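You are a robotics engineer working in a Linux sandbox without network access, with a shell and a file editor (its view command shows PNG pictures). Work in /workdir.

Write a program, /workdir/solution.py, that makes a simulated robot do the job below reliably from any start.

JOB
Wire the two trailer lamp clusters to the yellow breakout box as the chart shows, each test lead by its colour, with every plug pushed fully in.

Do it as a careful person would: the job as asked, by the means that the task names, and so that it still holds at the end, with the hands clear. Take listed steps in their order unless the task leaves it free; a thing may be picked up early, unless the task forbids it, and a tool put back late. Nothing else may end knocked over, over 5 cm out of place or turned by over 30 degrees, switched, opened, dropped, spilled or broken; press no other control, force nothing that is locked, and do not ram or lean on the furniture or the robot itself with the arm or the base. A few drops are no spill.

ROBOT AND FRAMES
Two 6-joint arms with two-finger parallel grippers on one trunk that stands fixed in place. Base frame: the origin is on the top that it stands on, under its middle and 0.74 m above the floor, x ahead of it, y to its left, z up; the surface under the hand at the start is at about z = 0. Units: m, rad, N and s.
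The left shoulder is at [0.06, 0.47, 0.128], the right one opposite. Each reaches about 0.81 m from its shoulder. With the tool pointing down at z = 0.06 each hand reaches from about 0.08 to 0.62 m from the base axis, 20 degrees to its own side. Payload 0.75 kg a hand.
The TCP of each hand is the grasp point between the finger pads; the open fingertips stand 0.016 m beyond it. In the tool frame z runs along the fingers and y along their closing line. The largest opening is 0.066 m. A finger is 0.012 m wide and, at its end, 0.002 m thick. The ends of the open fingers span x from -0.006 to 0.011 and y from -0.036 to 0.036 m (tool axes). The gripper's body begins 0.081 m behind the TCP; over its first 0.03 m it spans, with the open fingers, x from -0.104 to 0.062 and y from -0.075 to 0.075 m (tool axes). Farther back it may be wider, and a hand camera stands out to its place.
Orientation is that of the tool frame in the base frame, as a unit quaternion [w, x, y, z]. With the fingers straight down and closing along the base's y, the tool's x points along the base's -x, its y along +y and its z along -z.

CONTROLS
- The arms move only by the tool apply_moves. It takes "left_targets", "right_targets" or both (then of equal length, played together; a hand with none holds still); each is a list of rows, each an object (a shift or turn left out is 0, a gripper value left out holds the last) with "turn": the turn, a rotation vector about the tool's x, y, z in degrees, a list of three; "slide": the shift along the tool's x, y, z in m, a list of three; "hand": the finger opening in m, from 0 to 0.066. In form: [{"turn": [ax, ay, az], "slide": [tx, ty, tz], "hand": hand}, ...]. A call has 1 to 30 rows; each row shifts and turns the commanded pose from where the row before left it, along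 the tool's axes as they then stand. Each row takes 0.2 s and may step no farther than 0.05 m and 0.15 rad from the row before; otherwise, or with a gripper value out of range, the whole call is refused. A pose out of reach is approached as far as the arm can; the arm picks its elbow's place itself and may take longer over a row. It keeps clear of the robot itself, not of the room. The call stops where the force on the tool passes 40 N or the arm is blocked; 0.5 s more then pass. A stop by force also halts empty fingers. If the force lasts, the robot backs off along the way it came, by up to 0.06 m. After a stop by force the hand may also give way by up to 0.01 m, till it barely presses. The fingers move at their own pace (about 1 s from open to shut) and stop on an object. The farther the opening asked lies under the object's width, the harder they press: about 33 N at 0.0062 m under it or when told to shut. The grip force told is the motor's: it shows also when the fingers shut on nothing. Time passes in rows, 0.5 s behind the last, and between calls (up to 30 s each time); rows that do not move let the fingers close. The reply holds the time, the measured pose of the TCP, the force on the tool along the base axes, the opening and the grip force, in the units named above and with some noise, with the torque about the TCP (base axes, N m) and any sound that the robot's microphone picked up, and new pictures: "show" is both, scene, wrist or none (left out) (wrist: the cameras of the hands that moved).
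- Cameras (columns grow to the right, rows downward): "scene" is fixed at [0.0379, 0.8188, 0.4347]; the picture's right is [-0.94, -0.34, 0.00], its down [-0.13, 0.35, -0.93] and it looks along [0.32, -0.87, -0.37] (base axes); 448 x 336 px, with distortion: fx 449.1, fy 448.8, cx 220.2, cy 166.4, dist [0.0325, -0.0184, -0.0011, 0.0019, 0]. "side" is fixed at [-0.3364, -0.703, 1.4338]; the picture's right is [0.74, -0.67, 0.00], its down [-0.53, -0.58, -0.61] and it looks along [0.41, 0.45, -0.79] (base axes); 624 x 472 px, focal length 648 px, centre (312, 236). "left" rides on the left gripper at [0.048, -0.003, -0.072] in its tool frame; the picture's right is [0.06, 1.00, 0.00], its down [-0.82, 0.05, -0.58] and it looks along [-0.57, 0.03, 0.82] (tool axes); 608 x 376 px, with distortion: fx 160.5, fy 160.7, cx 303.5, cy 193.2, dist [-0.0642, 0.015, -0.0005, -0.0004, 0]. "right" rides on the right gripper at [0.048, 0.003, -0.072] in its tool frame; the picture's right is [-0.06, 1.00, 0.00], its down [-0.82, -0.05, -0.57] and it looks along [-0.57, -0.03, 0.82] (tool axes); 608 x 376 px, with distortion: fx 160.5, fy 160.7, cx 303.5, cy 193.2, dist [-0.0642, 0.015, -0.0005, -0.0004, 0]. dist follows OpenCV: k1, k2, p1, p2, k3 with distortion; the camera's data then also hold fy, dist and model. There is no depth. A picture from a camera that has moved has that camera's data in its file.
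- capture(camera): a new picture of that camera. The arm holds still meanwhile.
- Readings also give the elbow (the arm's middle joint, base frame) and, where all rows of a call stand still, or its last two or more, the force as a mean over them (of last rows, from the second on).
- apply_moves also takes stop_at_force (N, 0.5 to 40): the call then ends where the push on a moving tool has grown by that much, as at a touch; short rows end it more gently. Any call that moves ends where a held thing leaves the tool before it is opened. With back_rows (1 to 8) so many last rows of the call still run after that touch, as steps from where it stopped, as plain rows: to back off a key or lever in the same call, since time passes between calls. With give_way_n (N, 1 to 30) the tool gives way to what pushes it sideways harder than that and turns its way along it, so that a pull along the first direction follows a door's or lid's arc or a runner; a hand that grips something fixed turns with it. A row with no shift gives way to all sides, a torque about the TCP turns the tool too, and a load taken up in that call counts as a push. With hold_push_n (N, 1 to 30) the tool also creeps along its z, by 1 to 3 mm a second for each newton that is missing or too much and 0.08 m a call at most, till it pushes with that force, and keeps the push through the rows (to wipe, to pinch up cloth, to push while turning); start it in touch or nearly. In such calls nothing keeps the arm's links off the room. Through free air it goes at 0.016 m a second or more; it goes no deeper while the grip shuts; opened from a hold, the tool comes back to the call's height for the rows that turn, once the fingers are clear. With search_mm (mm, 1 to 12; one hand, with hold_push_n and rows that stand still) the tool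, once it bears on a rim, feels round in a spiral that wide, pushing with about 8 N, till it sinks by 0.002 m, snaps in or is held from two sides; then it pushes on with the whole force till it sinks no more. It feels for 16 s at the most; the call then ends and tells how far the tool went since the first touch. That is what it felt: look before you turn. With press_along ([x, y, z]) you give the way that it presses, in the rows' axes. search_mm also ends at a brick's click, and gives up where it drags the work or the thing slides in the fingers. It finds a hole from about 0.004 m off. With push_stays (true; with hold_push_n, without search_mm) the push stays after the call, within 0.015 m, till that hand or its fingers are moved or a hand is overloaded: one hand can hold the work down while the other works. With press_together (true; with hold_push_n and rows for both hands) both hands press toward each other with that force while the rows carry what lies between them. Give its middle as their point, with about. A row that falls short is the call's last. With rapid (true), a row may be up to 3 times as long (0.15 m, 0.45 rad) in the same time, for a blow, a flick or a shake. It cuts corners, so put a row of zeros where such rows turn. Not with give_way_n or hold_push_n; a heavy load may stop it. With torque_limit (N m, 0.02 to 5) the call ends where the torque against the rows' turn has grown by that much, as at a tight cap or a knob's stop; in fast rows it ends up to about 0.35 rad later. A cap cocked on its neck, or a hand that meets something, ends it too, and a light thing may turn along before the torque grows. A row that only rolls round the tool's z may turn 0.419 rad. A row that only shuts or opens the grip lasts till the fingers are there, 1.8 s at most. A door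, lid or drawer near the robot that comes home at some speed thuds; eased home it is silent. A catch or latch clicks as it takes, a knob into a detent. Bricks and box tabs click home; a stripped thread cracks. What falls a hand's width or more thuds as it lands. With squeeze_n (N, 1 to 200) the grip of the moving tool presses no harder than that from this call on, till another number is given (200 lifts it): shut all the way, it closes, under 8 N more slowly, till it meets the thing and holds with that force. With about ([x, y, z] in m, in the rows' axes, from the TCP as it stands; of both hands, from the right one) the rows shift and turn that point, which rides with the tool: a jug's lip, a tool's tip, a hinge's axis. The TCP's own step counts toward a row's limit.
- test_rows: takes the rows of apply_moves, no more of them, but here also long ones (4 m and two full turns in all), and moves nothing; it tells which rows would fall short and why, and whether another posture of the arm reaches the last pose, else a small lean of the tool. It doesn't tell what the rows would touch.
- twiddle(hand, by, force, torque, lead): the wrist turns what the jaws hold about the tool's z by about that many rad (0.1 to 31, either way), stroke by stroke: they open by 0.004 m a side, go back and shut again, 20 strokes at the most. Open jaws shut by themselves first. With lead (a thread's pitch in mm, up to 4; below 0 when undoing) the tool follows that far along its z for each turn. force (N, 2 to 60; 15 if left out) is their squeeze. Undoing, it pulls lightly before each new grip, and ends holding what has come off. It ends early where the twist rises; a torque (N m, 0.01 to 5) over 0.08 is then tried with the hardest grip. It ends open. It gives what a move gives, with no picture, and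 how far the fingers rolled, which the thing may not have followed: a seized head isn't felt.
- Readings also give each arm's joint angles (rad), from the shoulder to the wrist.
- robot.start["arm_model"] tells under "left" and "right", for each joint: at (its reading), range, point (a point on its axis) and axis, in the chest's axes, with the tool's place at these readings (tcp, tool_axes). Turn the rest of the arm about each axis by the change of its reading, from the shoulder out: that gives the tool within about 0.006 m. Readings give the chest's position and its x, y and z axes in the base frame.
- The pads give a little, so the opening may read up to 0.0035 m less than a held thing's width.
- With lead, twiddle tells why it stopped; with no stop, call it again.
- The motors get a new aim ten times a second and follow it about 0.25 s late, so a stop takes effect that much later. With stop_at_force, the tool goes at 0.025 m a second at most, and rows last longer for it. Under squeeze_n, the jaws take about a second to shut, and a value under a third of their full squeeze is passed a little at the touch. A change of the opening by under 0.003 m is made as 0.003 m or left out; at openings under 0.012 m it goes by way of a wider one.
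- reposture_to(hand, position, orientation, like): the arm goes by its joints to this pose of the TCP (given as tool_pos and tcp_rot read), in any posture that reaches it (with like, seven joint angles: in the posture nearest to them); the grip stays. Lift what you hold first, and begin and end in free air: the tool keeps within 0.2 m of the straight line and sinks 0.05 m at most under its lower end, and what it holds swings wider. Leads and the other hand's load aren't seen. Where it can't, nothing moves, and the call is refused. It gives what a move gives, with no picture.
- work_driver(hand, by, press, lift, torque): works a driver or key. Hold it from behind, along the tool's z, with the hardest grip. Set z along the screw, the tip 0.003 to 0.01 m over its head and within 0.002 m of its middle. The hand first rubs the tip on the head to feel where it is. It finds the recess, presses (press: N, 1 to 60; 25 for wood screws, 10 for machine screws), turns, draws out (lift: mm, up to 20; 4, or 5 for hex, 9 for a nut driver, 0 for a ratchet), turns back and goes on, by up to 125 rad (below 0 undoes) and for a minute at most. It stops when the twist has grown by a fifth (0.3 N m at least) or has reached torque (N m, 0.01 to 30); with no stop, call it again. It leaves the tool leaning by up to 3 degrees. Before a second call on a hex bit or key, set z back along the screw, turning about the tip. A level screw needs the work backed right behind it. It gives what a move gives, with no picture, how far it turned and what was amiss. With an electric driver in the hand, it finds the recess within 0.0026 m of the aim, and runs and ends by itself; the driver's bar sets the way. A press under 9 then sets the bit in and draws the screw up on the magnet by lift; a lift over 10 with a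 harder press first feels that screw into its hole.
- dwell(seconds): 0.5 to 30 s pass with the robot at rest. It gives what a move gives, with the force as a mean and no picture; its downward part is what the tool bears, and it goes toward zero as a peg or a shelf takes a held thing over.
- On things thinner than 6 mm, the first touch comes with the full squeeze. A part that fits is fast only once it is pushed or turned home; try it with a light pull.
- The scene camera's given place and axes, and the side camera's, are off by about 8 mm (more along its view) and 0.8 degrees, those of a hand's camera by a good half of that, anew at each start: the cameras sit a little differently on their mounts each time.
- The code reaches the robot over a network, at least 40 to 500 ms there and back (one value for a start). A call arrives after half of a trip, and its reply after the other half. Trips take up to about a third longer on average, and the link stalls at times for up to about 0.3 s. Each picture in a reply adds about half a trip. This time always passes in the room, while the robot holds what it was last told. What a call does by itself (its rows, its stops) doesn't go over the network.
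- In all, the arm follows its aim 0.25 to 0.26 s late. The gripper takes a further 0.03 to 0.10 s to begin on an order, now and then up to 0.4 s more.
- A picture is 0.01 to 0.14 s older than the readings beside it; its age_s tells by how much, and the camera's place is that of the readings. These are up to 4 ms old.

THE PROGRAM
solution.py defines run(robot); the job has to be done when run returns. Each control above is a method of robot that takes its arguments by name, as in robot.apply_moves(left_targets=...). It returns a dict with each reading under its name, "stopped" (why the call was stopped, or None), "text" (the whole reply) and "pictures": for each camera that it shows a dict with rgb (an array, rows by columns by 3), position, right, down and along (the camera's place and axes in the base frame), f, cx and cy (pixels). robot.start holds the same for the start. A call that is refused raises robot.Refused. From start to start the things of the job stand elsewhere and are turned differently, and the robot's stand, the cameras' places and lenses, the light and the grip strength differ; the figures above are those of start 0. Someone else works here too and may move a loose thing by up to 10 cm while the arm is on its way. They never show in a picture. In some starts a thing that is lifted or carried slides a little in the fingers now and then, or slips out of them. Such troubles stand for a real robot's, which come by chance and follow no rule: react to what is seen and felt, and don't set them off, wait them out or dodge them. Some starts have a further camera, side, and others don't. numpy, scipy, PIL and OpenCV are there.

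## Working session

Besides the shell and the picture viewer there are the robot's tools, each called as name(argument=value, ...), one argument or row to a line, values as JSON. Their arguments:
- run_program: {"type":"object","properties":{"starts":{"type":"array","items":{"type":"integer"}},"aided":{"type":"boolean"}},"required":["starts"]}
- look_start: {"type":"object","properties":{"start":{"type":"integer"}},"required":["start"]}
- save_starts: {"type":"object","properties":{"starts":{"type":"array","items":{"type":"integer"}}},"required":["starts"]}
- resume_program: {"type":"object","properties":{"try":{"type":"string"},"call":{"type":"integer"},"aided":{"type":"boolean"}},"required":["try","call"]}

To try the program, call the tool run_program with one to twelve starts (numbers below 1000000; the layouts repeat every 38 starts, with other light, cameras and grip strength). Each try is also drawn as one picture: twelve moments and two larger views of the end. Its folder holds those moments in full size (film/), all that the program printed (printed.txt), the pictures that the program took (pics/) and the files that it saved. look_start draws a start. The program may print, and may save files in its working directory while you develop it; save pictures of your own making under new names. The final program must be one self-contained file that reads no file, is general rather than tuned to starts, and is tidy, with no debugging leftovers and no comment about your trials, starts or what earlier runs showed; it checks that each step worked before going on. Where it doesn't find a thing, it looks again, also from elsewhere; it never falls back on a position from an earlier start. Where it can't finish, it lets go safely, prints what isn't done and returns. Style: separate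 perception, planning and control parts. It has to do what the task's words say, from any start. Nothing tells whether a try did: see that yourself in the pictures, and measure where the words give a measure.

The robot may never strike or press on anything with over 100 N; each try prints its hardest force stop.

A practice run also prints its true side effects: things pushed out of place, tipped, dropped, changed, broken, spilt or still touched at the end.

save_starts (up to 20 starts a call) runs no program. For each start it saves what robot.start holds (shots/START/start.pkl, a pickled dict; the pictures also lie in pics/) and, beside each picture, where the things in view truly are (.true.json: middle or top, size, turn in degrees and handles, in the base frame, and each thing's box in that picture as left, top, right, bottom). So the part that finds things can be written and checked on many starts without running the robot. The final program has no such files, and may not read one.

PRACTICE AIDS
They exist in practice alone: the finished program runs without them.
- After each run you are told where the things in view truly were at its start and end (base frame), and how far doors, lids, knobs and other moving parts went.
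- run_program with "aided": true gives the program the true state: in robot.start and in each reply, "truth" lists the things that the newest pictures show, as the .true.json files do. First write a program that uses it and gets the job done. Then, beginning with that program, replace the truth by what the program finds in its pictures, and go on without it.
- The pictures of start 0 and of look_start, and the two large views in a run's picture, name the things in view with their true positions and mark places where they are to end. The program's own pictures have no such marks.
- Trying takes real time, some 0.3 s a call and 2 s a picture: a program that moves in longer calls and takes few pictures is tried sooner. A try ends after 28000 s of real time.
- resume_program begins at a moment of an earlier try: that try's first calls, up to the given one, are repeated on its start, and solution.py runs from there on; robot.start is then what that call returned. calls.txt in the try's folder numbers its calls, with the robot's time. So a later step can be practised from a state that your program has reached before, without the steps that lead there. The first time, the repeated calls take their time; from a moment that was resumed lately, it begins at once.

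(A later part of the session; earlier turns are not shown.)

View /workdir/view/a.png

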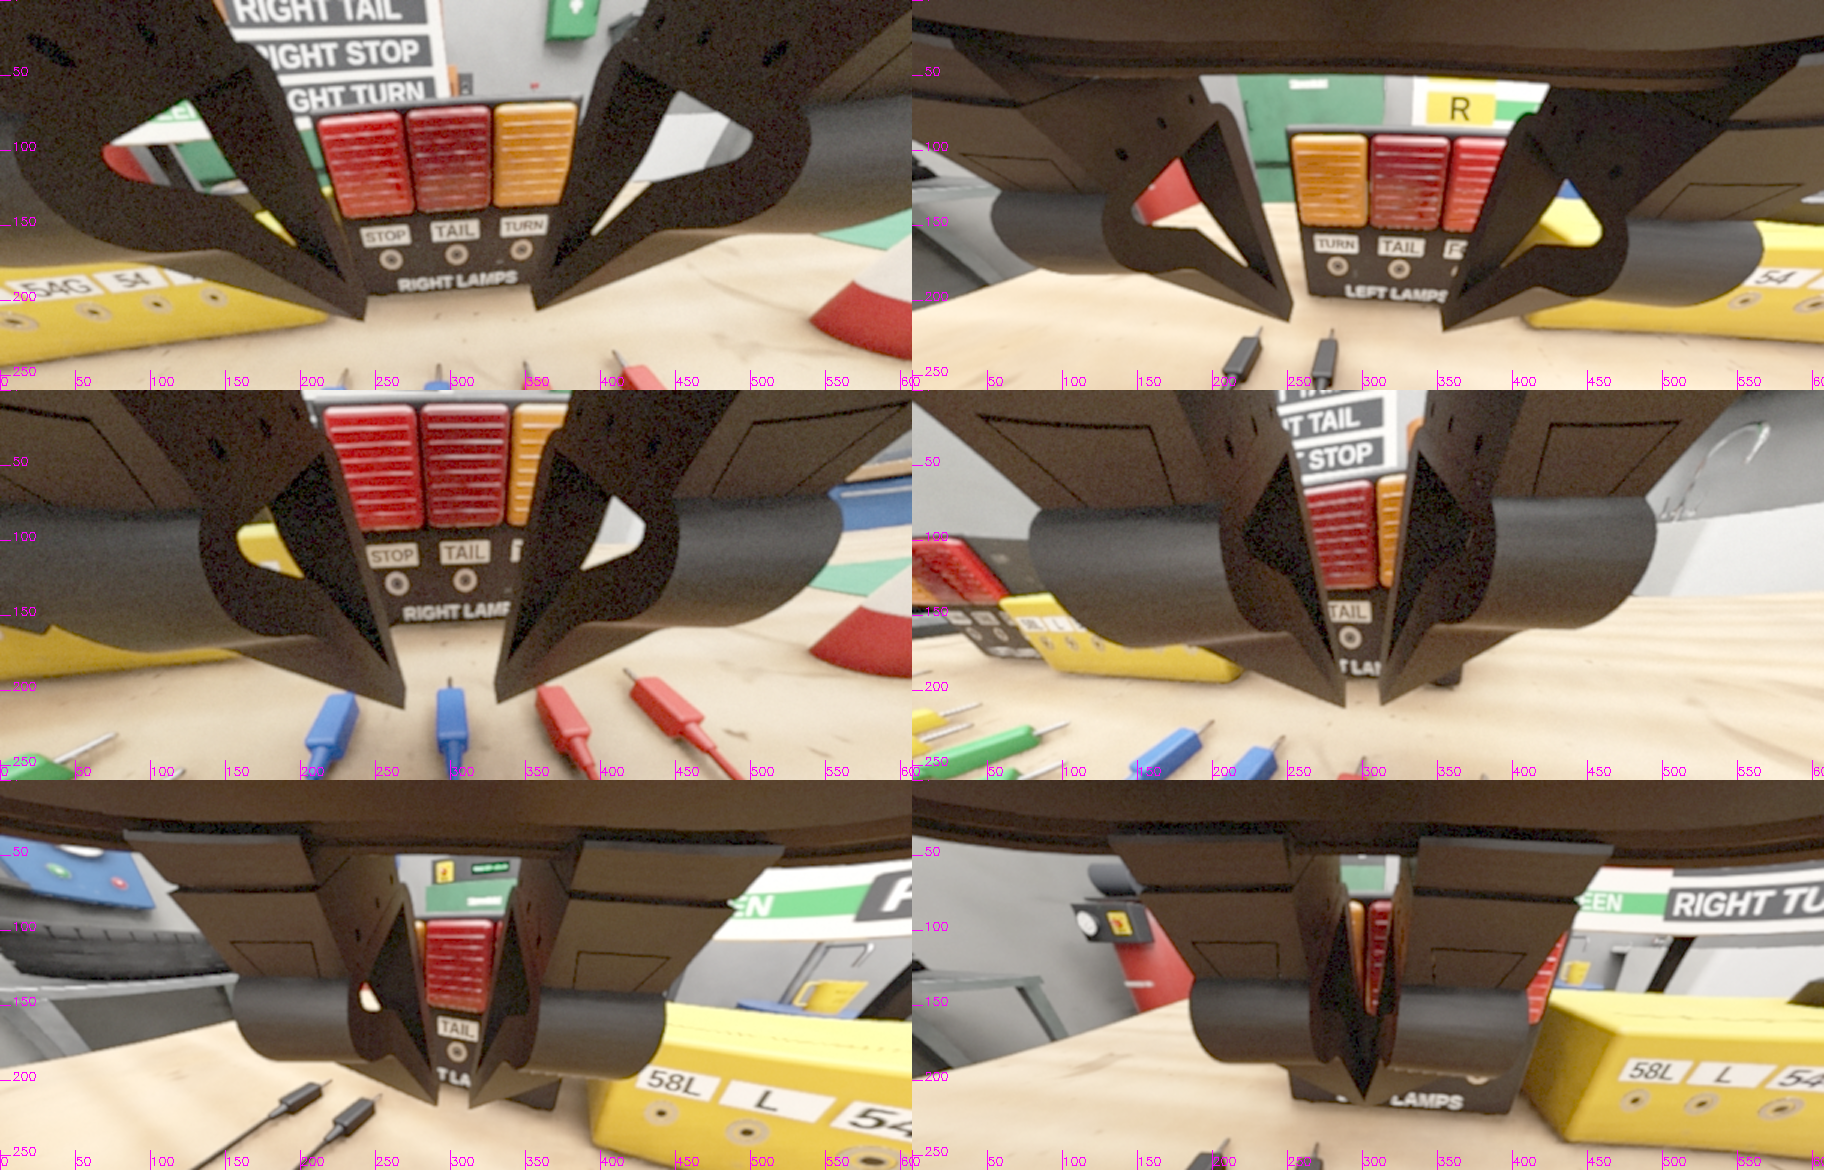

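```bash
cd /workdir; ls; ls dev runs; cat dev/common.py dev/base.py dev/cam.py dev/kin.py
```

```text
dev
pics
runs
shots
solution.py
start0
view
dev:
base.py
cam.py
common.py
e1.py
e2.py
e2h.py
e3.py
e4.py
e5.py
fit0.pkl
fit0.py
fit1.py
fit2.py
k.py
kin.py

runs:
003_start0
004_start0
005_start0
006_start0
007_start0
007_start1
007_start14
007_start32
import pickle, json, numpy as np, cv2, glob, os
def start(i): return pickle.load(open(f'/workdir/shots/{i}/start.pkl','rb'))
def truth(i):
    out={}
    L=[]
    for f in glob.glob(f'/workdir/shots/{i}/pics/*.true.json'):
        for t in json.load(open(f))['things']:
            k=(t['name'],tuple(t['centre']) if 'centre' in t else None)
            if k not in out: out[k]=t
    return list(out.values())
def save(name,rgb,s=1,interp=cv2.INTER_CUBIC):
    if s!=1: rgb=cv2.resize(rgb,None,fx=s,fy=s,interpolation=interp)
    cv2.imwrite(f'/workdir/view/{name}.png',rgb[...,::-1] if rgb.ndim==3 else rgb)
def grid(ims,cols):
    h=max(i.shape[0] for i in ims); w=max(i.shape[1] for i in ims)
    rows=(len(ims)+cols-1)//cols
    o=np.zeros((rows*h,cols*w,3),np.uint8)
    for k,i in enumerate(ims):
        if i.ndim==2: i=np.dstack([i]*3)
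        o[k//cols*h:k//cols*h+i.shape[0],k%cols*w:k%cols*w+i.shape[1]]=i
    return o
def load(run):
    d=glob.glob(f'/workdir/runs/{run:03d}_*')[0]
    return pickle.load(open(d+'/log.pkl','rb'))
def crop(L,i,c,x0,y0,w,h,s):
    im=L[i][2]['pictures'][c]['rgb']
    if c in('left','right'): im=im[::-1,::-1]
    im=cv2.resize(im[y0:y0+h,x0:x0+w],None,fx=s,fy=s,interpolation=cv2.INTER_CUBIC); cv2.putText(im,f'{i}{c}',(5,20),0,0.7,(255,0,255),2); return im
import numpy as np, cv2, pickle, time, os
from scipy.spatial.transform import Rotation as Rot
LOG=[]
def qR(q): return Rot.from_quat([q[1],q[2],q[3],q[0]]).as_matrix()
def toolR(pitch,yaw=0.):
    R0=np.array([[-1,0,0],[0,1,0],[0,0,-1.]])
    return Rot.from_euler('z',yaw,degrees=True).as_matrix()@Rot.from_euler('y',-pitch,degrees=True).as_matrix()@R0
class Rig:
    def __init__(s,robot):
        s.r=robot; s.last=robot.start; LOG.append(('start',None,robot.start))
        s.cmd={h:s.pose(h) for h in ('left','right')}
    def pose(s,h): return np.array(s.last[h+'_tool_pos']),qR(s.last[h+'_tcp_rot'])
    def call(s,name,**kw):
        t=time.time(); r=getattr(s.r,name)(**kw)
        if 'left_tool_pos' in r: s.last=r
        LOG.append((name,kw,r,{h:(c[0].copy(),c[1].copy()) for h,c in s.cmd.items()},time.time()-t)); return r
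    def rows(s,h,p,R,n,hand=None):
        p0,R0=s.cmd[h]; rv=Rot.from_matrix(R0.T@R).as_rotvec()/n; out=[]; Rc=R0
        for i in range(n):
            row={'turn':list(map(float,np.degrees(rv))),'slide':list(map(float,Rc.T@(p-p0)/n))}
            if hand is not None: row['hand']=hand
            out.append(row); Rc=Rc@Rot.from_rotvec(rv).as_matrix()
        return out
    def go(s,goals,step=0.03,hand=None,rest=1,**kw):
        n=1
        for h,(p,R) in goals.items():
            p0,R0=s.cmd[h]
            n=max(n,int(np.ceil(np.linalg.norm(np.array(p)-p0)/step)),int(np.ceil(Rot.from_matrix(R0.T@R).magnitude()/0.12)))
        a={h+'_targets':s.rows(h,np.array(p),R,n,hand)+[{}]*rest for h,(p,R) in goals.items()}
        for h,(p,R) in goals.items(): s.cmd[h]=(np.array(p,float),R)
        r=s.call('apply_moves',**a,**kw)
        for h in goals:
            p,R=s.pose(h)
            print(len(LOG)-1,h,'t',r['time_s'],'cmd',s.cmd[h][0].round(4),'err mm',((p-s.cmd[h][0])*1e3).round(1),'deg',Rot.from_matrix(R@s.cmd[h][1].T).as_rotvec(degrees=True).round(1),'F',r[h+'_force'],'w',r[h+'_gripper_width'],r['stopped'],'real %.1f'%LOG[-1][4])
        return r
def dump(): pickle.dump(LOG,open('log.pkl','wb'))
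import numpy as np, cv2
from scipy.spatial.transform import Rotation as Rot
class Cam:
    def __init__(s,p):
        s.rgb=p['rgb']; s.t=np.array(p['position'],float)
        s.R=Rot.from_matrix(np.array([p['right'],p['down'],p['along']]).T).as_matrix()
        s.f=np.array([p['f'],p.get('fy',p['f'])]); s.c=np.array([p['cx'],p['cy']]); s.d=np.array(p.get('dist',[0]*5),float)
        s.K=np.array([[s.f[0],0,s.c[0]],[0,s.f[1],s.c[1]],[0,0,1]])
    def moved(s,x):
        import copy
        c=copy.copy(s); c.t=s.t+x[:3]; c.R=Rot.from_rotvec(x[3:6]).as_matrix()@s.R; return c
    def proj(s,P):
        Q=(np.asarray(P)-s.t)@s.R; z=np.maximum(Q[...,2],1e-3); x=Q[...,0]/z; y=Q[...,1]/z
        k1,k2,p1,p2,k3=s.d; r=x*x+y*y; g=1+r*(k1+r*(k2+r*k3))
        return np.stack([x*g+2*p1*x*y+p2*(r+2*x*x),y*g+p1*(r+2*y*y)+2*p2*x*y],-1)*s.f+s.c
    def ray(s,uv):
        n=cv2.undistortPointsIter(np.asarray(uv,float).reshape(-1,1,2),s.K,s.d,None,None,(3,30,1e-9)).reshape(-1,2)
        return np.c_[n,np.ones(len(n))]@s.R.T
    def sample(s,P,img=None):
        uv=s.proj(P).astype(np.float32)
        return cv2.remap(s.rgb if img is None else img,uv[...,0],uv[...,1],cv2.INTER_CUBIC)
def top(c,x0,x1,y0,y1,z,res):
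    X,Y=np.meshgrid(np.arange(x1,x0,-res),np.arange(y1,y0,-res),indexing='ij')
    return c.sample(np.dstack([X,Y,X*0+z]))
import numpy as np
from scipy.spatial.transform import Rotation as Rot
IDX=[0,1,3,4,5,6]
def qR(q): return Rot.from_quat([q[1],q[2],q[3],q[0]]).as_matrix()
class Kin:
    def __init__(s,st,h):
        m=st['arm_model'][h]; c=np.array(st['chest position'])
        s.at=np.array(m['at'])[IDX]; s.pt=np.array(m['point'])[IDX]+c; ax=np.array(m['axis'])[IDX]; s.ax=ax/np.linalg.norm(ax,axis=1)[:,None]
        s.tcp=np.array(m['tcp'])+c; s.R=Rot.from_matrix(np.array(m['tool_axes']).T).as_matrix()
    def fk(s,q):
        R=np.eye(3); t=np.zeros(3); A=[];P=[]
        for a,p,d in zip(s.ax,s.pt,q-s.at):
            A.append(R@a); P.append(R@p+t)
            Q=Rot.from_rotvec(a*d).as_matrix()
            t=t+R@(p-Q@p); R=R@Q
        p=R@s.tcp+t; A=np.array(A); P=np.array(P)
        return p,R@s.R,np.vstack([np.cross(A,p-P).T,A.T])
    def ik(s,p,R,q):
        for _ in range(20):
            p0,R0,J=s.fk(q); e=np.r_[p-p0,Rot.from_matrix(R@R0.T).as_rotvec()]
            q=q+np.linalg.solve(J,e)
        return q
```

View /workdir/start0/pics/000_side.png

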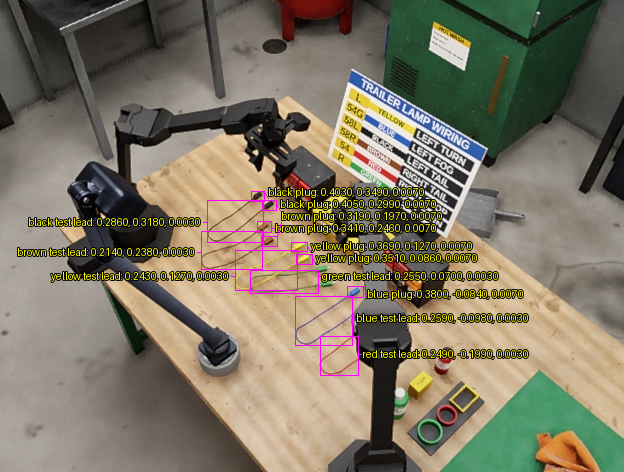

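View /workdir/start0/pics/000_scene.png

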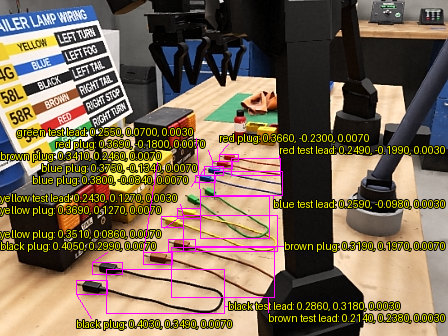

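```bash
cd /workdir; for f in e2.py e2h.py e3.py e4.py e5.py fit0.py fit1.py fit2.py; do echo "#### $f"; cat dev/$f; done; cat runs/004_start0/printed.txt | cut -c1-220; ls view | head -100
```

```text
#### e2.py
RE=Rot.from_rotvec([1.7,0.4,-4.2],degrees=True).as_matrix(); DT=np.array([0.0005,-0.002,-0.003]); CN=np.array([0.002,-0.0153,0.092])
def run(robot):
    g=Rig(robot); h='right'
    pic=robot.start['pictures'][h]; p,R=g.pose(h)
    Rc=R.T@np.array([pic['right'],pic['down'],pic['along']]).T; tc=R.T@(pic['position']-p)
    def tcp(corner,pitch,yaw):
        R=RE.T@toolR(pitch,yaw); return np.array(corner)-DT-RE@R@Rc@CN-R@tc,R
    def corner():
        p,R=g.pose(h); return p+R@tc+DT+RE@R@Rc@CN
    def settle(c,pitch,yaw,n=3,**kw):
        p,R=tcp(c,pitch,yaw); g.go({h:(p,R)})
        for i in range(n):
            e=p-g.pose(h)[0]
            g.go({h:(g.cmd[h][0]+e,R)},**(kw if i==n-1 else {}))
        print('corner',corner().round(4))
    def look(): 
        for c in('left','right'): g.call('capture',camera=c)
    try:
        g.go({'left':([0.33,0.15,0.15],toolR(30,-40)),h:tcp([0.369,-0.1335,0.06],20,-5)},hand=0.066)
        g.go({'left':([0.39,0.04,0.06],toolR(40,-80))},show='both')
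        g.go({h:tcp([0.369,-0.1335,0.03],20,-5)},hand=0.035,show='wrist')
        settle([0.369,-0.1335,0.02],20,-5,2,show='wrist')
        for z in (0.01,0.005,0.0,-0.004,-0.008):
            g.go({h:tcp([0.369,-0.1335,z],20,-5)}); print('corner',corner().round(4))
        look()
        g.go({h:tcp([0.369,-0.1335,-0.003],20,-5)})
        r=g.call('apply_moves',right_targets=[{'hand':0.0}],show='wrist'); print(r['text']); print('corner',corner().round(4))
        r=g.go({h:tcp([0.38,-0.14,0.04],20,-4)},show='both'); look()
        print([t for t in g.last['truth'] if t['name']=='blue plug'])
        settle([0.425,-0.154,0.033],20,-3,4,show='both'); look()
        print([t for t in g.last['truth'] if t['name']=='blue plug'])
    finally: dump()
#### e2h.py
RE=Rot.from_rotvec([1.7,0.4,-4.2],degrees=True).as_matrix(); DT=np.array([0.0005,-0.002,-0.003]); CN=np.array([0.002,-0.0153,0.092])
def run(robot):
    g=Rig(robot); h='right'
    pic=robot.start['pictures'][h]; p,R=g.pose(h)
    Rc=R.T@np.array([pic['right'],pic['down'],pic['along']]).T; tc=R.T@(pic['position']-p)
    def tcp(corner,pitch,yaw):
        R=RE.T@toolR(pitch,yaw); return np.array(corner)-DT-RE@R@Rc@CN-R@tc,R
    def corner():
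        p,R=g.pose(h); return p+R@tc+DT+RE@R@Rc@CN
    def settle(c,pitch,yaw,n=3,**kw):
        p,R=tcp(c,pitch,yaw); g.go({h:(p,R)})
        for i in range(n):
            e=p-g.pose(h)[0]
            g.go({h:(g.cmd[h][0]+e,R)},**(kw if i==n-1 else {}))
        print('corner',corner().round(4))
    def look(): 
        for c in('left','right'): g.call('capture',camera=c)
    g.cmd[h]=(np.array([0.4269,-0.1498,0.0483]),tcp([0,0,0],20,-3)[1])
    def tr(): print('   ',[(t['centre'],t['yaw'],t['tilt']) for t in g.last['truth'] if t['name']=='blue plug' and t['centre'][2]>0.01],'corner',corner().round(4),[l for l in g.last['text'].split('\n') if not l.startswith(('left','right','chest','time'))])
#### e3.py
    try:
        d=np.array([1,-0.05,0])
        g.go({h:(g.cmd[h][0]+d*0.008+[0,0.001,0.003],g.cmd[h][1])},show='wrist'); tr()
        for i in range(14):
            g.go({h:(g.cmd[h][0]+d*0.003,g.cmd[h][1])},show='wrist'); tr()
            if g.last['stopped']: break
        look()
        g.go({h:(g.cmd[h][0]-d*0.008,g.cmd[h][1])},show='wrist'); tr()
        g.go({h:(g.cmd[h][0],g.cmd[h][1])},hand=0.02,show='wrist'); tr()
        g.go({h:(g.cmd[h][0]+[-0.02,0,0.04],g.cmd[h][1])},show='wrist'); tr()
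        look()
    finally: dump()
#### e4.py
    try:
        d=np.array([1,-0.05,0])
        g.go({h:(g.cmd[h][0]+d*0.012+[0,0.000,0.002],g.cmd[h][1])},show='wrist'); tr()
        r=g.call('apply_moves',right_targets=[{},{},{}],hold_push_n=25,search_mm=5,press_along=list(map(float,g.cmd[h][1].T@d)),show='wrist'); print(r['text']); tr()
        look(); tr()
        r=g.call('apply_moves',right_targets=[{},{},{}],show='wrist'); print(r['text']); tr()
        r=g.call('apply_moves',right_targets=[{'hand':0.02},{},{}],show='wrist'); print(r['text']); tr()
        g.cmd[h]=g.pose(h)
        g.go({h:(g.cmd[h][0]+[-0.02,0,0.04],g.cmd[h][1])},show='wrist'); tr()
        look()
    finally: dump()
#### e5.py
def run(robot):
    g=Rig(robot)
    try:
        park={'left':([0.25,0.42,0.2],toolR(10)),'right':([0.25,-0.36,0.22],toolR(10))}
        g.go(park,step=0.04,show='wrist')
        for h,ys in (('left',(0.32,0.22,0.12,0.02)),('right',(-0.18,-0.08,0.02,0.12))):
            for y in ys:
                g.go({h:([0.30,y,0.13],toolR(15))},show='wrist')
                g.go({h:([0.37,y,0.075],toolR(20))},show='wrist')
                g.go({h:([0.36,y-0.02,0.06],toolR(25,20))},show='wrist')
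                g.go({h:([0.36,y+0.02,0.06],toolR(25,-20))},show='wrist')
                g.go({h:([0.33,y,0.05],toolR(20))},show='wrist')
            g.go({h:park[h]},step=0.04)
    finally: dump()
#### fit0.py
from common import *
from cam import *
from scipy.optimize import least_squares
np.set_printoptions(precision=2,suppress=True,linewidth=200)
L=pickle.load(open('../runs/003_start0/log.pkl','rb'))
def body(x0,x1,w=0.0065,r=0.002):
    d=np.array([[a,b,c] for a in(0,.5,1) for b in (0,.5,1) for c in (0,.5,1) if a+b+c>0 and max(a,b,c)==1]); d=d/np.linalg.norm(d,axis=1)[:,None]
    out=[]
    for sx in(-1,1):
        for sy in(-1,1):
            for sz in(-1,1):
                out.append(np.array([(x1-r) if sx>0 else (x0+r),sy*(w-r),sz*(w-r)])+r*d*[sx,sy,sz])
    return np.vstack(out)
def place(P,x,y,a): return P@Rot.from_euler('z',a).as_matrix().T+[x,y,0.0065]
def masks(rgb):
    f=rgb.astype(float); r,g,b=f[...,0],f[...,1],f[...,2]; s=r+g+b+20
    return dict(blue=(b-r)/s>0.08,red=((r-g)/s>0.25)&((g-b)/s<0.06),yellow=((g-b)/s>0.2)&((r-g)/s<0.1),green=(g-r)/s>0.08,black=s<230,brown=((r-g)/s>0.15)&((g-b)/s>0.05)&(s<480))
def sdist(poly,pts):
    a=poly; b=np.roll(poly,-1,0); d=b-a; l=np.linalg.norm(d,axis=1)+1e-9
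    n=np.c_[d[:,1],-d[:,0]]/l[:,None]
    if np.mean(((a-a.mean(0))*n).sum(1))<0: n=-n
    return ((pts[:,None]-a)*n).sum(2).max(1)
def hull(c,P):
    uv=c.proj(P); i=cv2.convexHull(uv.astype(np.float32),returnPoints=False)[:,0]; return uv[i]
def edges(c,poly,R):
    a=poly; b=np.roll(poly,-1,0); l=np.linalg.norm(b-a,axis=1); cs=np.r_[0,np.cumsum(l)]
    s=np.linspace(0,cs[-1],40,endpoint=False); k=np.searchsorted(cs,s,'right')-1
    d=(b-a)[k]/l[k,None]; p=a[k]+d*(s-cs[k])[:,None]; n=np.c_[d[:,1],-d[:,0]]
    if np.mean(((p-p.mean(0))*n).sum(1))<0: n=-n
    t=np.arange(-R,R+.01,.25); uv=(p[:,None]+n[:,None]*t[:,None]).astype(np.float32)
    f=c.rgb.astype(np.float32); I=cv2.remap(f,uv[...,0],uv[...,1],cv2.INTER_CUBIC)
    g=np.linalg.norm(I[:,4:]-I[:,:-4],axis=2); j=g.argmax(1)
    ok=(g.max(1)>15)&(j>0)&(j<g.shape[1]-1)
    return (p+n*t[j+2][:,None])[ok]
PL=[(t['name'].split()[0],t['centre'][0],t['centre'][1],np.radians(t['yaw']+90)) for t in truth(0) if 'plug' in t['name']]
views=[(i,h) for i,e in enumerate(L) for h in e[2].get('pictures',{}) if h in('left','right')]
res={}
sh=np.array([-0.014,0.014,0.0065])
for i,h in views:
    c=Cam(L[i][2]['pictures'][h]); M=masks(c.rgb); obs=[]
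    X,Y=np.meshgrid(np.arange(0.25,0.46,0.001),np.arange(-0.3,0.42,0.001),indexing='ij'); G=np.dstack([X,Y,X*0+0.0065])
    for n,x,y,a in PL:
        m=c.sample(G,M[n].astype(np.float32))>0.5
        m=cv2.morphologyEx(m.astype(np.uint8),cv2.MORPH_OPEN,np.ones((11,10)))
        k,lab,st,cen=cv2.connectedComponentsWithStats(m)
        for j in range(1,k):
            p=np.array([0.25+cen[j,1]*.001,-0.3+cen[j,0]*.001,0.0065])
            uv=c.proj(p)
            if np.hypot(p[0]-x,p[1]-y)<0.023 and 250<st[j,4]<1300 and 25<uv[0]<583 and 25<uv[1]<350: obs.append(((n,x,y,a),uv))
    if len(obs)<3: print(i,h,'few'); continue
    P=np.array([[o[0][1],o[0][2],0.0065] for o in obs]); U=np.array([o[1] for o in obs])
    x=least_squares(lambda x:np.r_[(c.moved(x).proj(P)-U).ravel(),x[:3]/0.005,x[3:]/0.05],np.zeros(6),loss='soft_l1').x
    for R in(4,3,2):
        E=[edges(c,hull(c.moved(x),place(body(*sh),*o[0][1:])),R) for o in obs]
        f=lambda x:np.r_[np.concatenate([sdist(hull(c.moved(x),place(body(*sh),*o[0][1:])),e) for o,e in zip(obs,E)]),x[:3]/0.005,x[3:]/0.05]
        x=least_squares(f,x,loss='cauchy',f_scale=.7,x_scale=[.01]*3+[.1]*3).x
    res[i,h]=(x,obs,E,c)
    print(i,h,len(obs),'dt',x[:3]*1e3,'rot',np.degrees(x[3:]),'med',np.median(abs(f(x))).round(2))
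pickle.dump(res,open('fit0.pkl','wb'))
ims=[]
for k in [(3,'right'),(3,'left'),(7,'right'),(10,'left')]:
    x,obs,E,c=res[k]; im=cv2.resize(c.rgb,None,fx=3,fy=3,interpolation=cv2.INTER_CUBIC)
    for o in obs: cv2.polylines(im,[((hull(c.moved(x),place(body(*sh),*o[0][1:]))+.5)*3-.5).round().astype(int)],True,(0,255,255),1)
    ims.append(im[:480][::-1,::-1])
save('a',grid(ims,1))
#### fit1.py
from common import *
from cam import *
from scipy.optimize import least_squares
np.set_printoptions(precision=4,suppress=True,linewidth=200)
res=pickle.load(open('fit0.pkl','rb'))
C={k[0]:v[3].moved(v[0]) for k,v in res.items() if k[1]=='right'}
# hole pixels in the upright pictures
O={'STOP':{1:(287,157),2:(1484-1216,168),3:(868-608,549-376),9:(1479-1216,548-376)},
'TAIL':{1:(310,156),2:(1519-1216,163),3:(912-608,545-376),5:(1508-1216,916-752),9:(1511-1216,546-376)},
'TURN':{1:(332,154),2:(1549-1216,161),3:(955-608,542-376),9:(1542-1216,544-376)},
'54G':{3:(642-608,589-376),4:(31,974-752),7:(285,559-376)},
'54':{3:(692-608,583-376),4:(84,968-752),6:(865-608,180),7:(321,555-376)},
'R':{4:(128,962-752),6:(899-608,176)},
'58R':{1:(243,169),4:(170,957-752),6:(932-608,173)}}
for n,o in O.items():
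    U={}
    for i,(u,v) in o.items():
        u,v=607-u,375-v; g=cv2.GaussianBlur(C[i].rgb[...,0].astype(np.float32),(0,0),0.8)
        w=cv2.resize(g[v-3:v+4,u-3:u+4],None,fx=10,fy=10,interpolation=cv2.INTER_CUBIC)[15:-15,15:-15]
        a,b=np.unravel_index(w.argmin(),w.shape); U[i]=np.array([u-3+(b+15.5)/10-.5,v-3+(a+15.5)/10-.5])
    r=least_squares(lambda P:np.concatenate([C[i].proj(P)-u for i,u in U.items()]),[0.5,-0.1,0.03],loss='soft_l1')
    print(n,r.x,r.fun.round(1))
#### fit2.py
from common import *
from cam import *
res=pickle.load(open('fit0.pkl','rb'))
C={k[0]:v[3].moved(v[0]) for k,v in res.items() if k[1]=='right'}
def face(c,x,y,a,W,H,d=0,res=0.00025):
    Z,U=np.meshgrid(np.arange(H,-0.01,-res),np.arange(W,-W,-res),indexing='ij')
    im=c.sample(np.dstack([x-np.sin(a)*U-d,y+np.cos(a)*U,Z])).copy()
    for z in np.arange(0,H,0.01): cv2.line(im,(0,int(round((H-z)/res))),(14,int(round((H-z)/res))),(0,255,255)); cv2.putText(im,str(int(round(z*1e3))),(16,int(round((H-z)/res))+4),0,.4,(0,255,255))
    for u in np.arange(-round(W,2),W,0.01): cv2.line(im,(int(round((W-u)/res)),im.shape[0]-12),(int(round((W-u)/res)),im.shape[0]),(0,255,255)); cv2.putText(im,str(int(round(u*1e3))),(int(round((W-u)/res))-10,im.shape[0]-16),0,.35,(0,255,255))
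    return im
ims=[face(C[i],0.4685,-0.1564,-0.052,0.115,0.135) for i in (3,9)]+[face(C[i],0.447,0.048,0.04,0.115,0.09) for i in (4,6,7,1)]
save('a',np.vstack([np.hstack(ims[k:k+2]) for k in (0,2,4)]))
1 left t 2.4 cmd [0.33 0.15 0.15] err mm [-0.3 -1.2 -4.8] deg [0.5 0.5 0.1] F [6.9, -10.0, -0.5] w 0.066 None real 1.3
1 right t 2.4 cmd [ 0.372  -0.1302  0.0767] err mm [0.6 1.7 6.2] deg [ 0.6 -0.3  0. ] F [1.1, 0.4, 5.0] w 0.066 None real 1.3
2 left t 4.4 cmd [0.39 0.04 0.06] err mm [-0.7  2.2  0.5] deg [ 0.1 -0.1  0.2] F [-8.3, 6.9, 1.8] w 0.066 None real 1.9
3 right t 5.8 cmd [ 0.372  -0.1302  0.0467] err mm [1.2 1.2 5.4] deg [ 0.4 -0.3  0.1] F [0.8, 3.1, 4.4] w 0.035 None real 1.2
4 right t 6.9 cmd [ 0.372  -0.1302  0.0367] err mm [1.1 1.3 5.7] deg [ 0.4 -0.3  0. ] F [0.6, 1.5, 5.1] w 0.035 None real 0.5
5 right t 7.9 cmd [ 0.3709 -0.1314  0.031 ] err mm [1.6 1.2 6.1] deg [ 0.3 -0.3 -0.1] F [1.1, 2.0, 4.2] w 0.035 None real 0.5
6 right t 8.9 cmd [ 0.3703 -0.1314  0.0307] err mm [2.1 1.  6.1] deg [ 0.3 -0.3 -0.1] F [1.2, 0.7, 4.4] w 0.035 None real 1.1
corner [ 0.3695 -0.1337  0.0201]
7 right t 10.0 cmd [ 0.372  -0.1302  0.0267] err mm [0.8 0.2 4.9] deg [ 0.2 -0.1 -0. ] F [-1.0, -1.8, 4.0] w 0.035 None real 0.6
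corner [ 0.3699 -0.1333  0.0149]
8 right t 11.0 cmd [ 0.372  -0.1302  0.0217] err mm [1.5 1.4 5.7] deg [ 0.3 -0.1 -0. ] F [0.8, 1.5, 3.9] w 0.035 None real 0.7
corner [ 0.3706 -0.1321  0.0107]
9 right t 12.0 cmd [ 0.372  -0.1302  0.0167] err mm [1.6 1.5 6. ] deg [ 0.3 -0.3 -0.1] F [1.5, 2.2, 4.3] w 0.035 None real 0.5
corner [ 0.3707 -0.132   0.006 ]
10 right t 13.0 cmd [ 0.372  -0.1302  0.0127] err mm [1.8 1.9 6.4] deg [ 0.4 -0.3  0. ] F [1.1, 1.2, 5.2] w 0.035 None real 0.6
corner [ 0.3709 -0.1316  0.0024]
11 right t 14.0 cmd [ 0.372  -0.1302  0.0087] err mm [ 1.7  2.2 10.4] deg [ 0.3 -0.5 -0. ] F [-0.7, 1.7, 12.0] w 0.0355 None real 0.6
corner [ 0.3709 -0.1313  0.0024]
14 right t 15.4 cmd [ 0.372  -0.1302  0.0137] err mm [1.6 2.1 5.4] deg [ 0.2 -0.5  0.3] F [4.1, 5.6, 4.5] w 0.035 None real 0.9
time_s: 16.6
left_tool_pos: [0.3898, 0.0415, 0.06]
left_tcp_rot: [0.263, 0.603, 0.721, -0.219]
left_force: [-3.6, 2.5, 2.7]
left_mean force: [-3.99, 3.33, 1.99]
left_torque: [0.03, -0.13, 0.03]
left_gripper_width: 0.066
left_finger_force: 0.0
left_joint angles: [0.778, 0.428, 0.0, 1.716, 0.799, 0.541, -1.22]
left_elbow: [0.1871, 0.345, 0.3759]
right_tool_pos: [0.3741, -0.1312, 0.019]
right_tcp_rot: [0.18, 0.006, 0.983, -0.016]
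right_force: [2.7, 3.0, 7.3]
right_mean force: [2.21, 2.95, 6.23]
right_torque: [-0.31, 0.29, -0.11]
right_gripper_width: 0.0117
right_finger_force: 33.3
right_joint angles: [0.958, 0.421, 0.0, 1.761, -0.436, 0.824, 1.248]
right_elbow: [0.1621, -0.3249, 0.3779]
right joints allow a turn about the tool's z of: [1.745, -4.189]
chest position: [0.0, -0.0001, 0.1281]
chest axes: [[1.0, 0.0, 0.0001], [0.0, 1.0, 0.0], [-0.0001, 0.0, 1.0]]
corner [ 0.3712 -0.1346  0.0023]
16 right t 17.9 cmd [ 0.3829 -0.1366  0.0567] err mm [ -2.9  -4.2 -10.1] deg [-0.8  1.   0. ] F [-0.1, 0.7, -7.3] w 0.0117 None real 2.3
[{'name': 'blue plug', 'centre': [0.38, -0.084, 0.007], 'size': [0.013, 0.013, 0.052], 'yaw': -95.0, 'tilt': 90, 'foot_top_z': [0.0, 0.013]}, {'name': 'blue plug', 'centre': [0.381, -0.144, 0.034], 'size': [0.013, 0.013,
19 right t 19.5 cmd [ 0.4279 -0.1506  0.0497] err mm [-1.8 -4.1  2.1] deg [ 0.1  0.  -0.2] F [-8.2, -9.6, 1.2] w 0.0117 None real 2.0
20 right t 20.5 cmd [ 0.4297 -0.1464  0.0475] err mm [-1.1 -3.3  1.7] deg [ 0.1  0.  -0.1] F [-8.7, -9.2, 0.0] w 0.0117 None real 1.5
21 right t 21.5 cmd [ 0.4289 -0.1473  0.048 ] err mm [-0.  -2.   1.5] deg [ 0.2 -0.1 -0.1] F [-5.8, -6.4, -0.8] w 0.0117 None real 1.1
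22 right t 22.5 cmd [ 0.4279 -0.1485  0.0481] err mm [ 1.  -0.8  1.4] deg [ 0.2 -0.1 -0.1] F [3.7, 3.2, 1.5] w 0.0117 None real 0.9
23 right t 23.5 cmd [ 0.4269 -0.1498  0.0483] err mm [1.5 0.1 0.4] deg [ 0.1  0.  -0.2] F [5.7, 5.7, 1.8] w 0.0117 None real 1.8
corner [ 0.4255 -0.1531  0.032 ]
[{'name': 'blue plug', 'centre': [0.38, -0.084, 0.007], 'size': [0.013, 0.013, 0.052], 'yaw': -95.0, 'tilt': 90, 'foot_top_z': [0.0, 0.013]}, {'name': 'blue plug', 'centre': [0.43, -0.153, 0.036], 'size': [0.013, 0.013, 
a.png
b.png
c.png
scene0.png
scene1.png
scene2.png
scene3.png
side0.png
side1.png
side2.png
side3.png
side4.png
side5.png
side6.png
```

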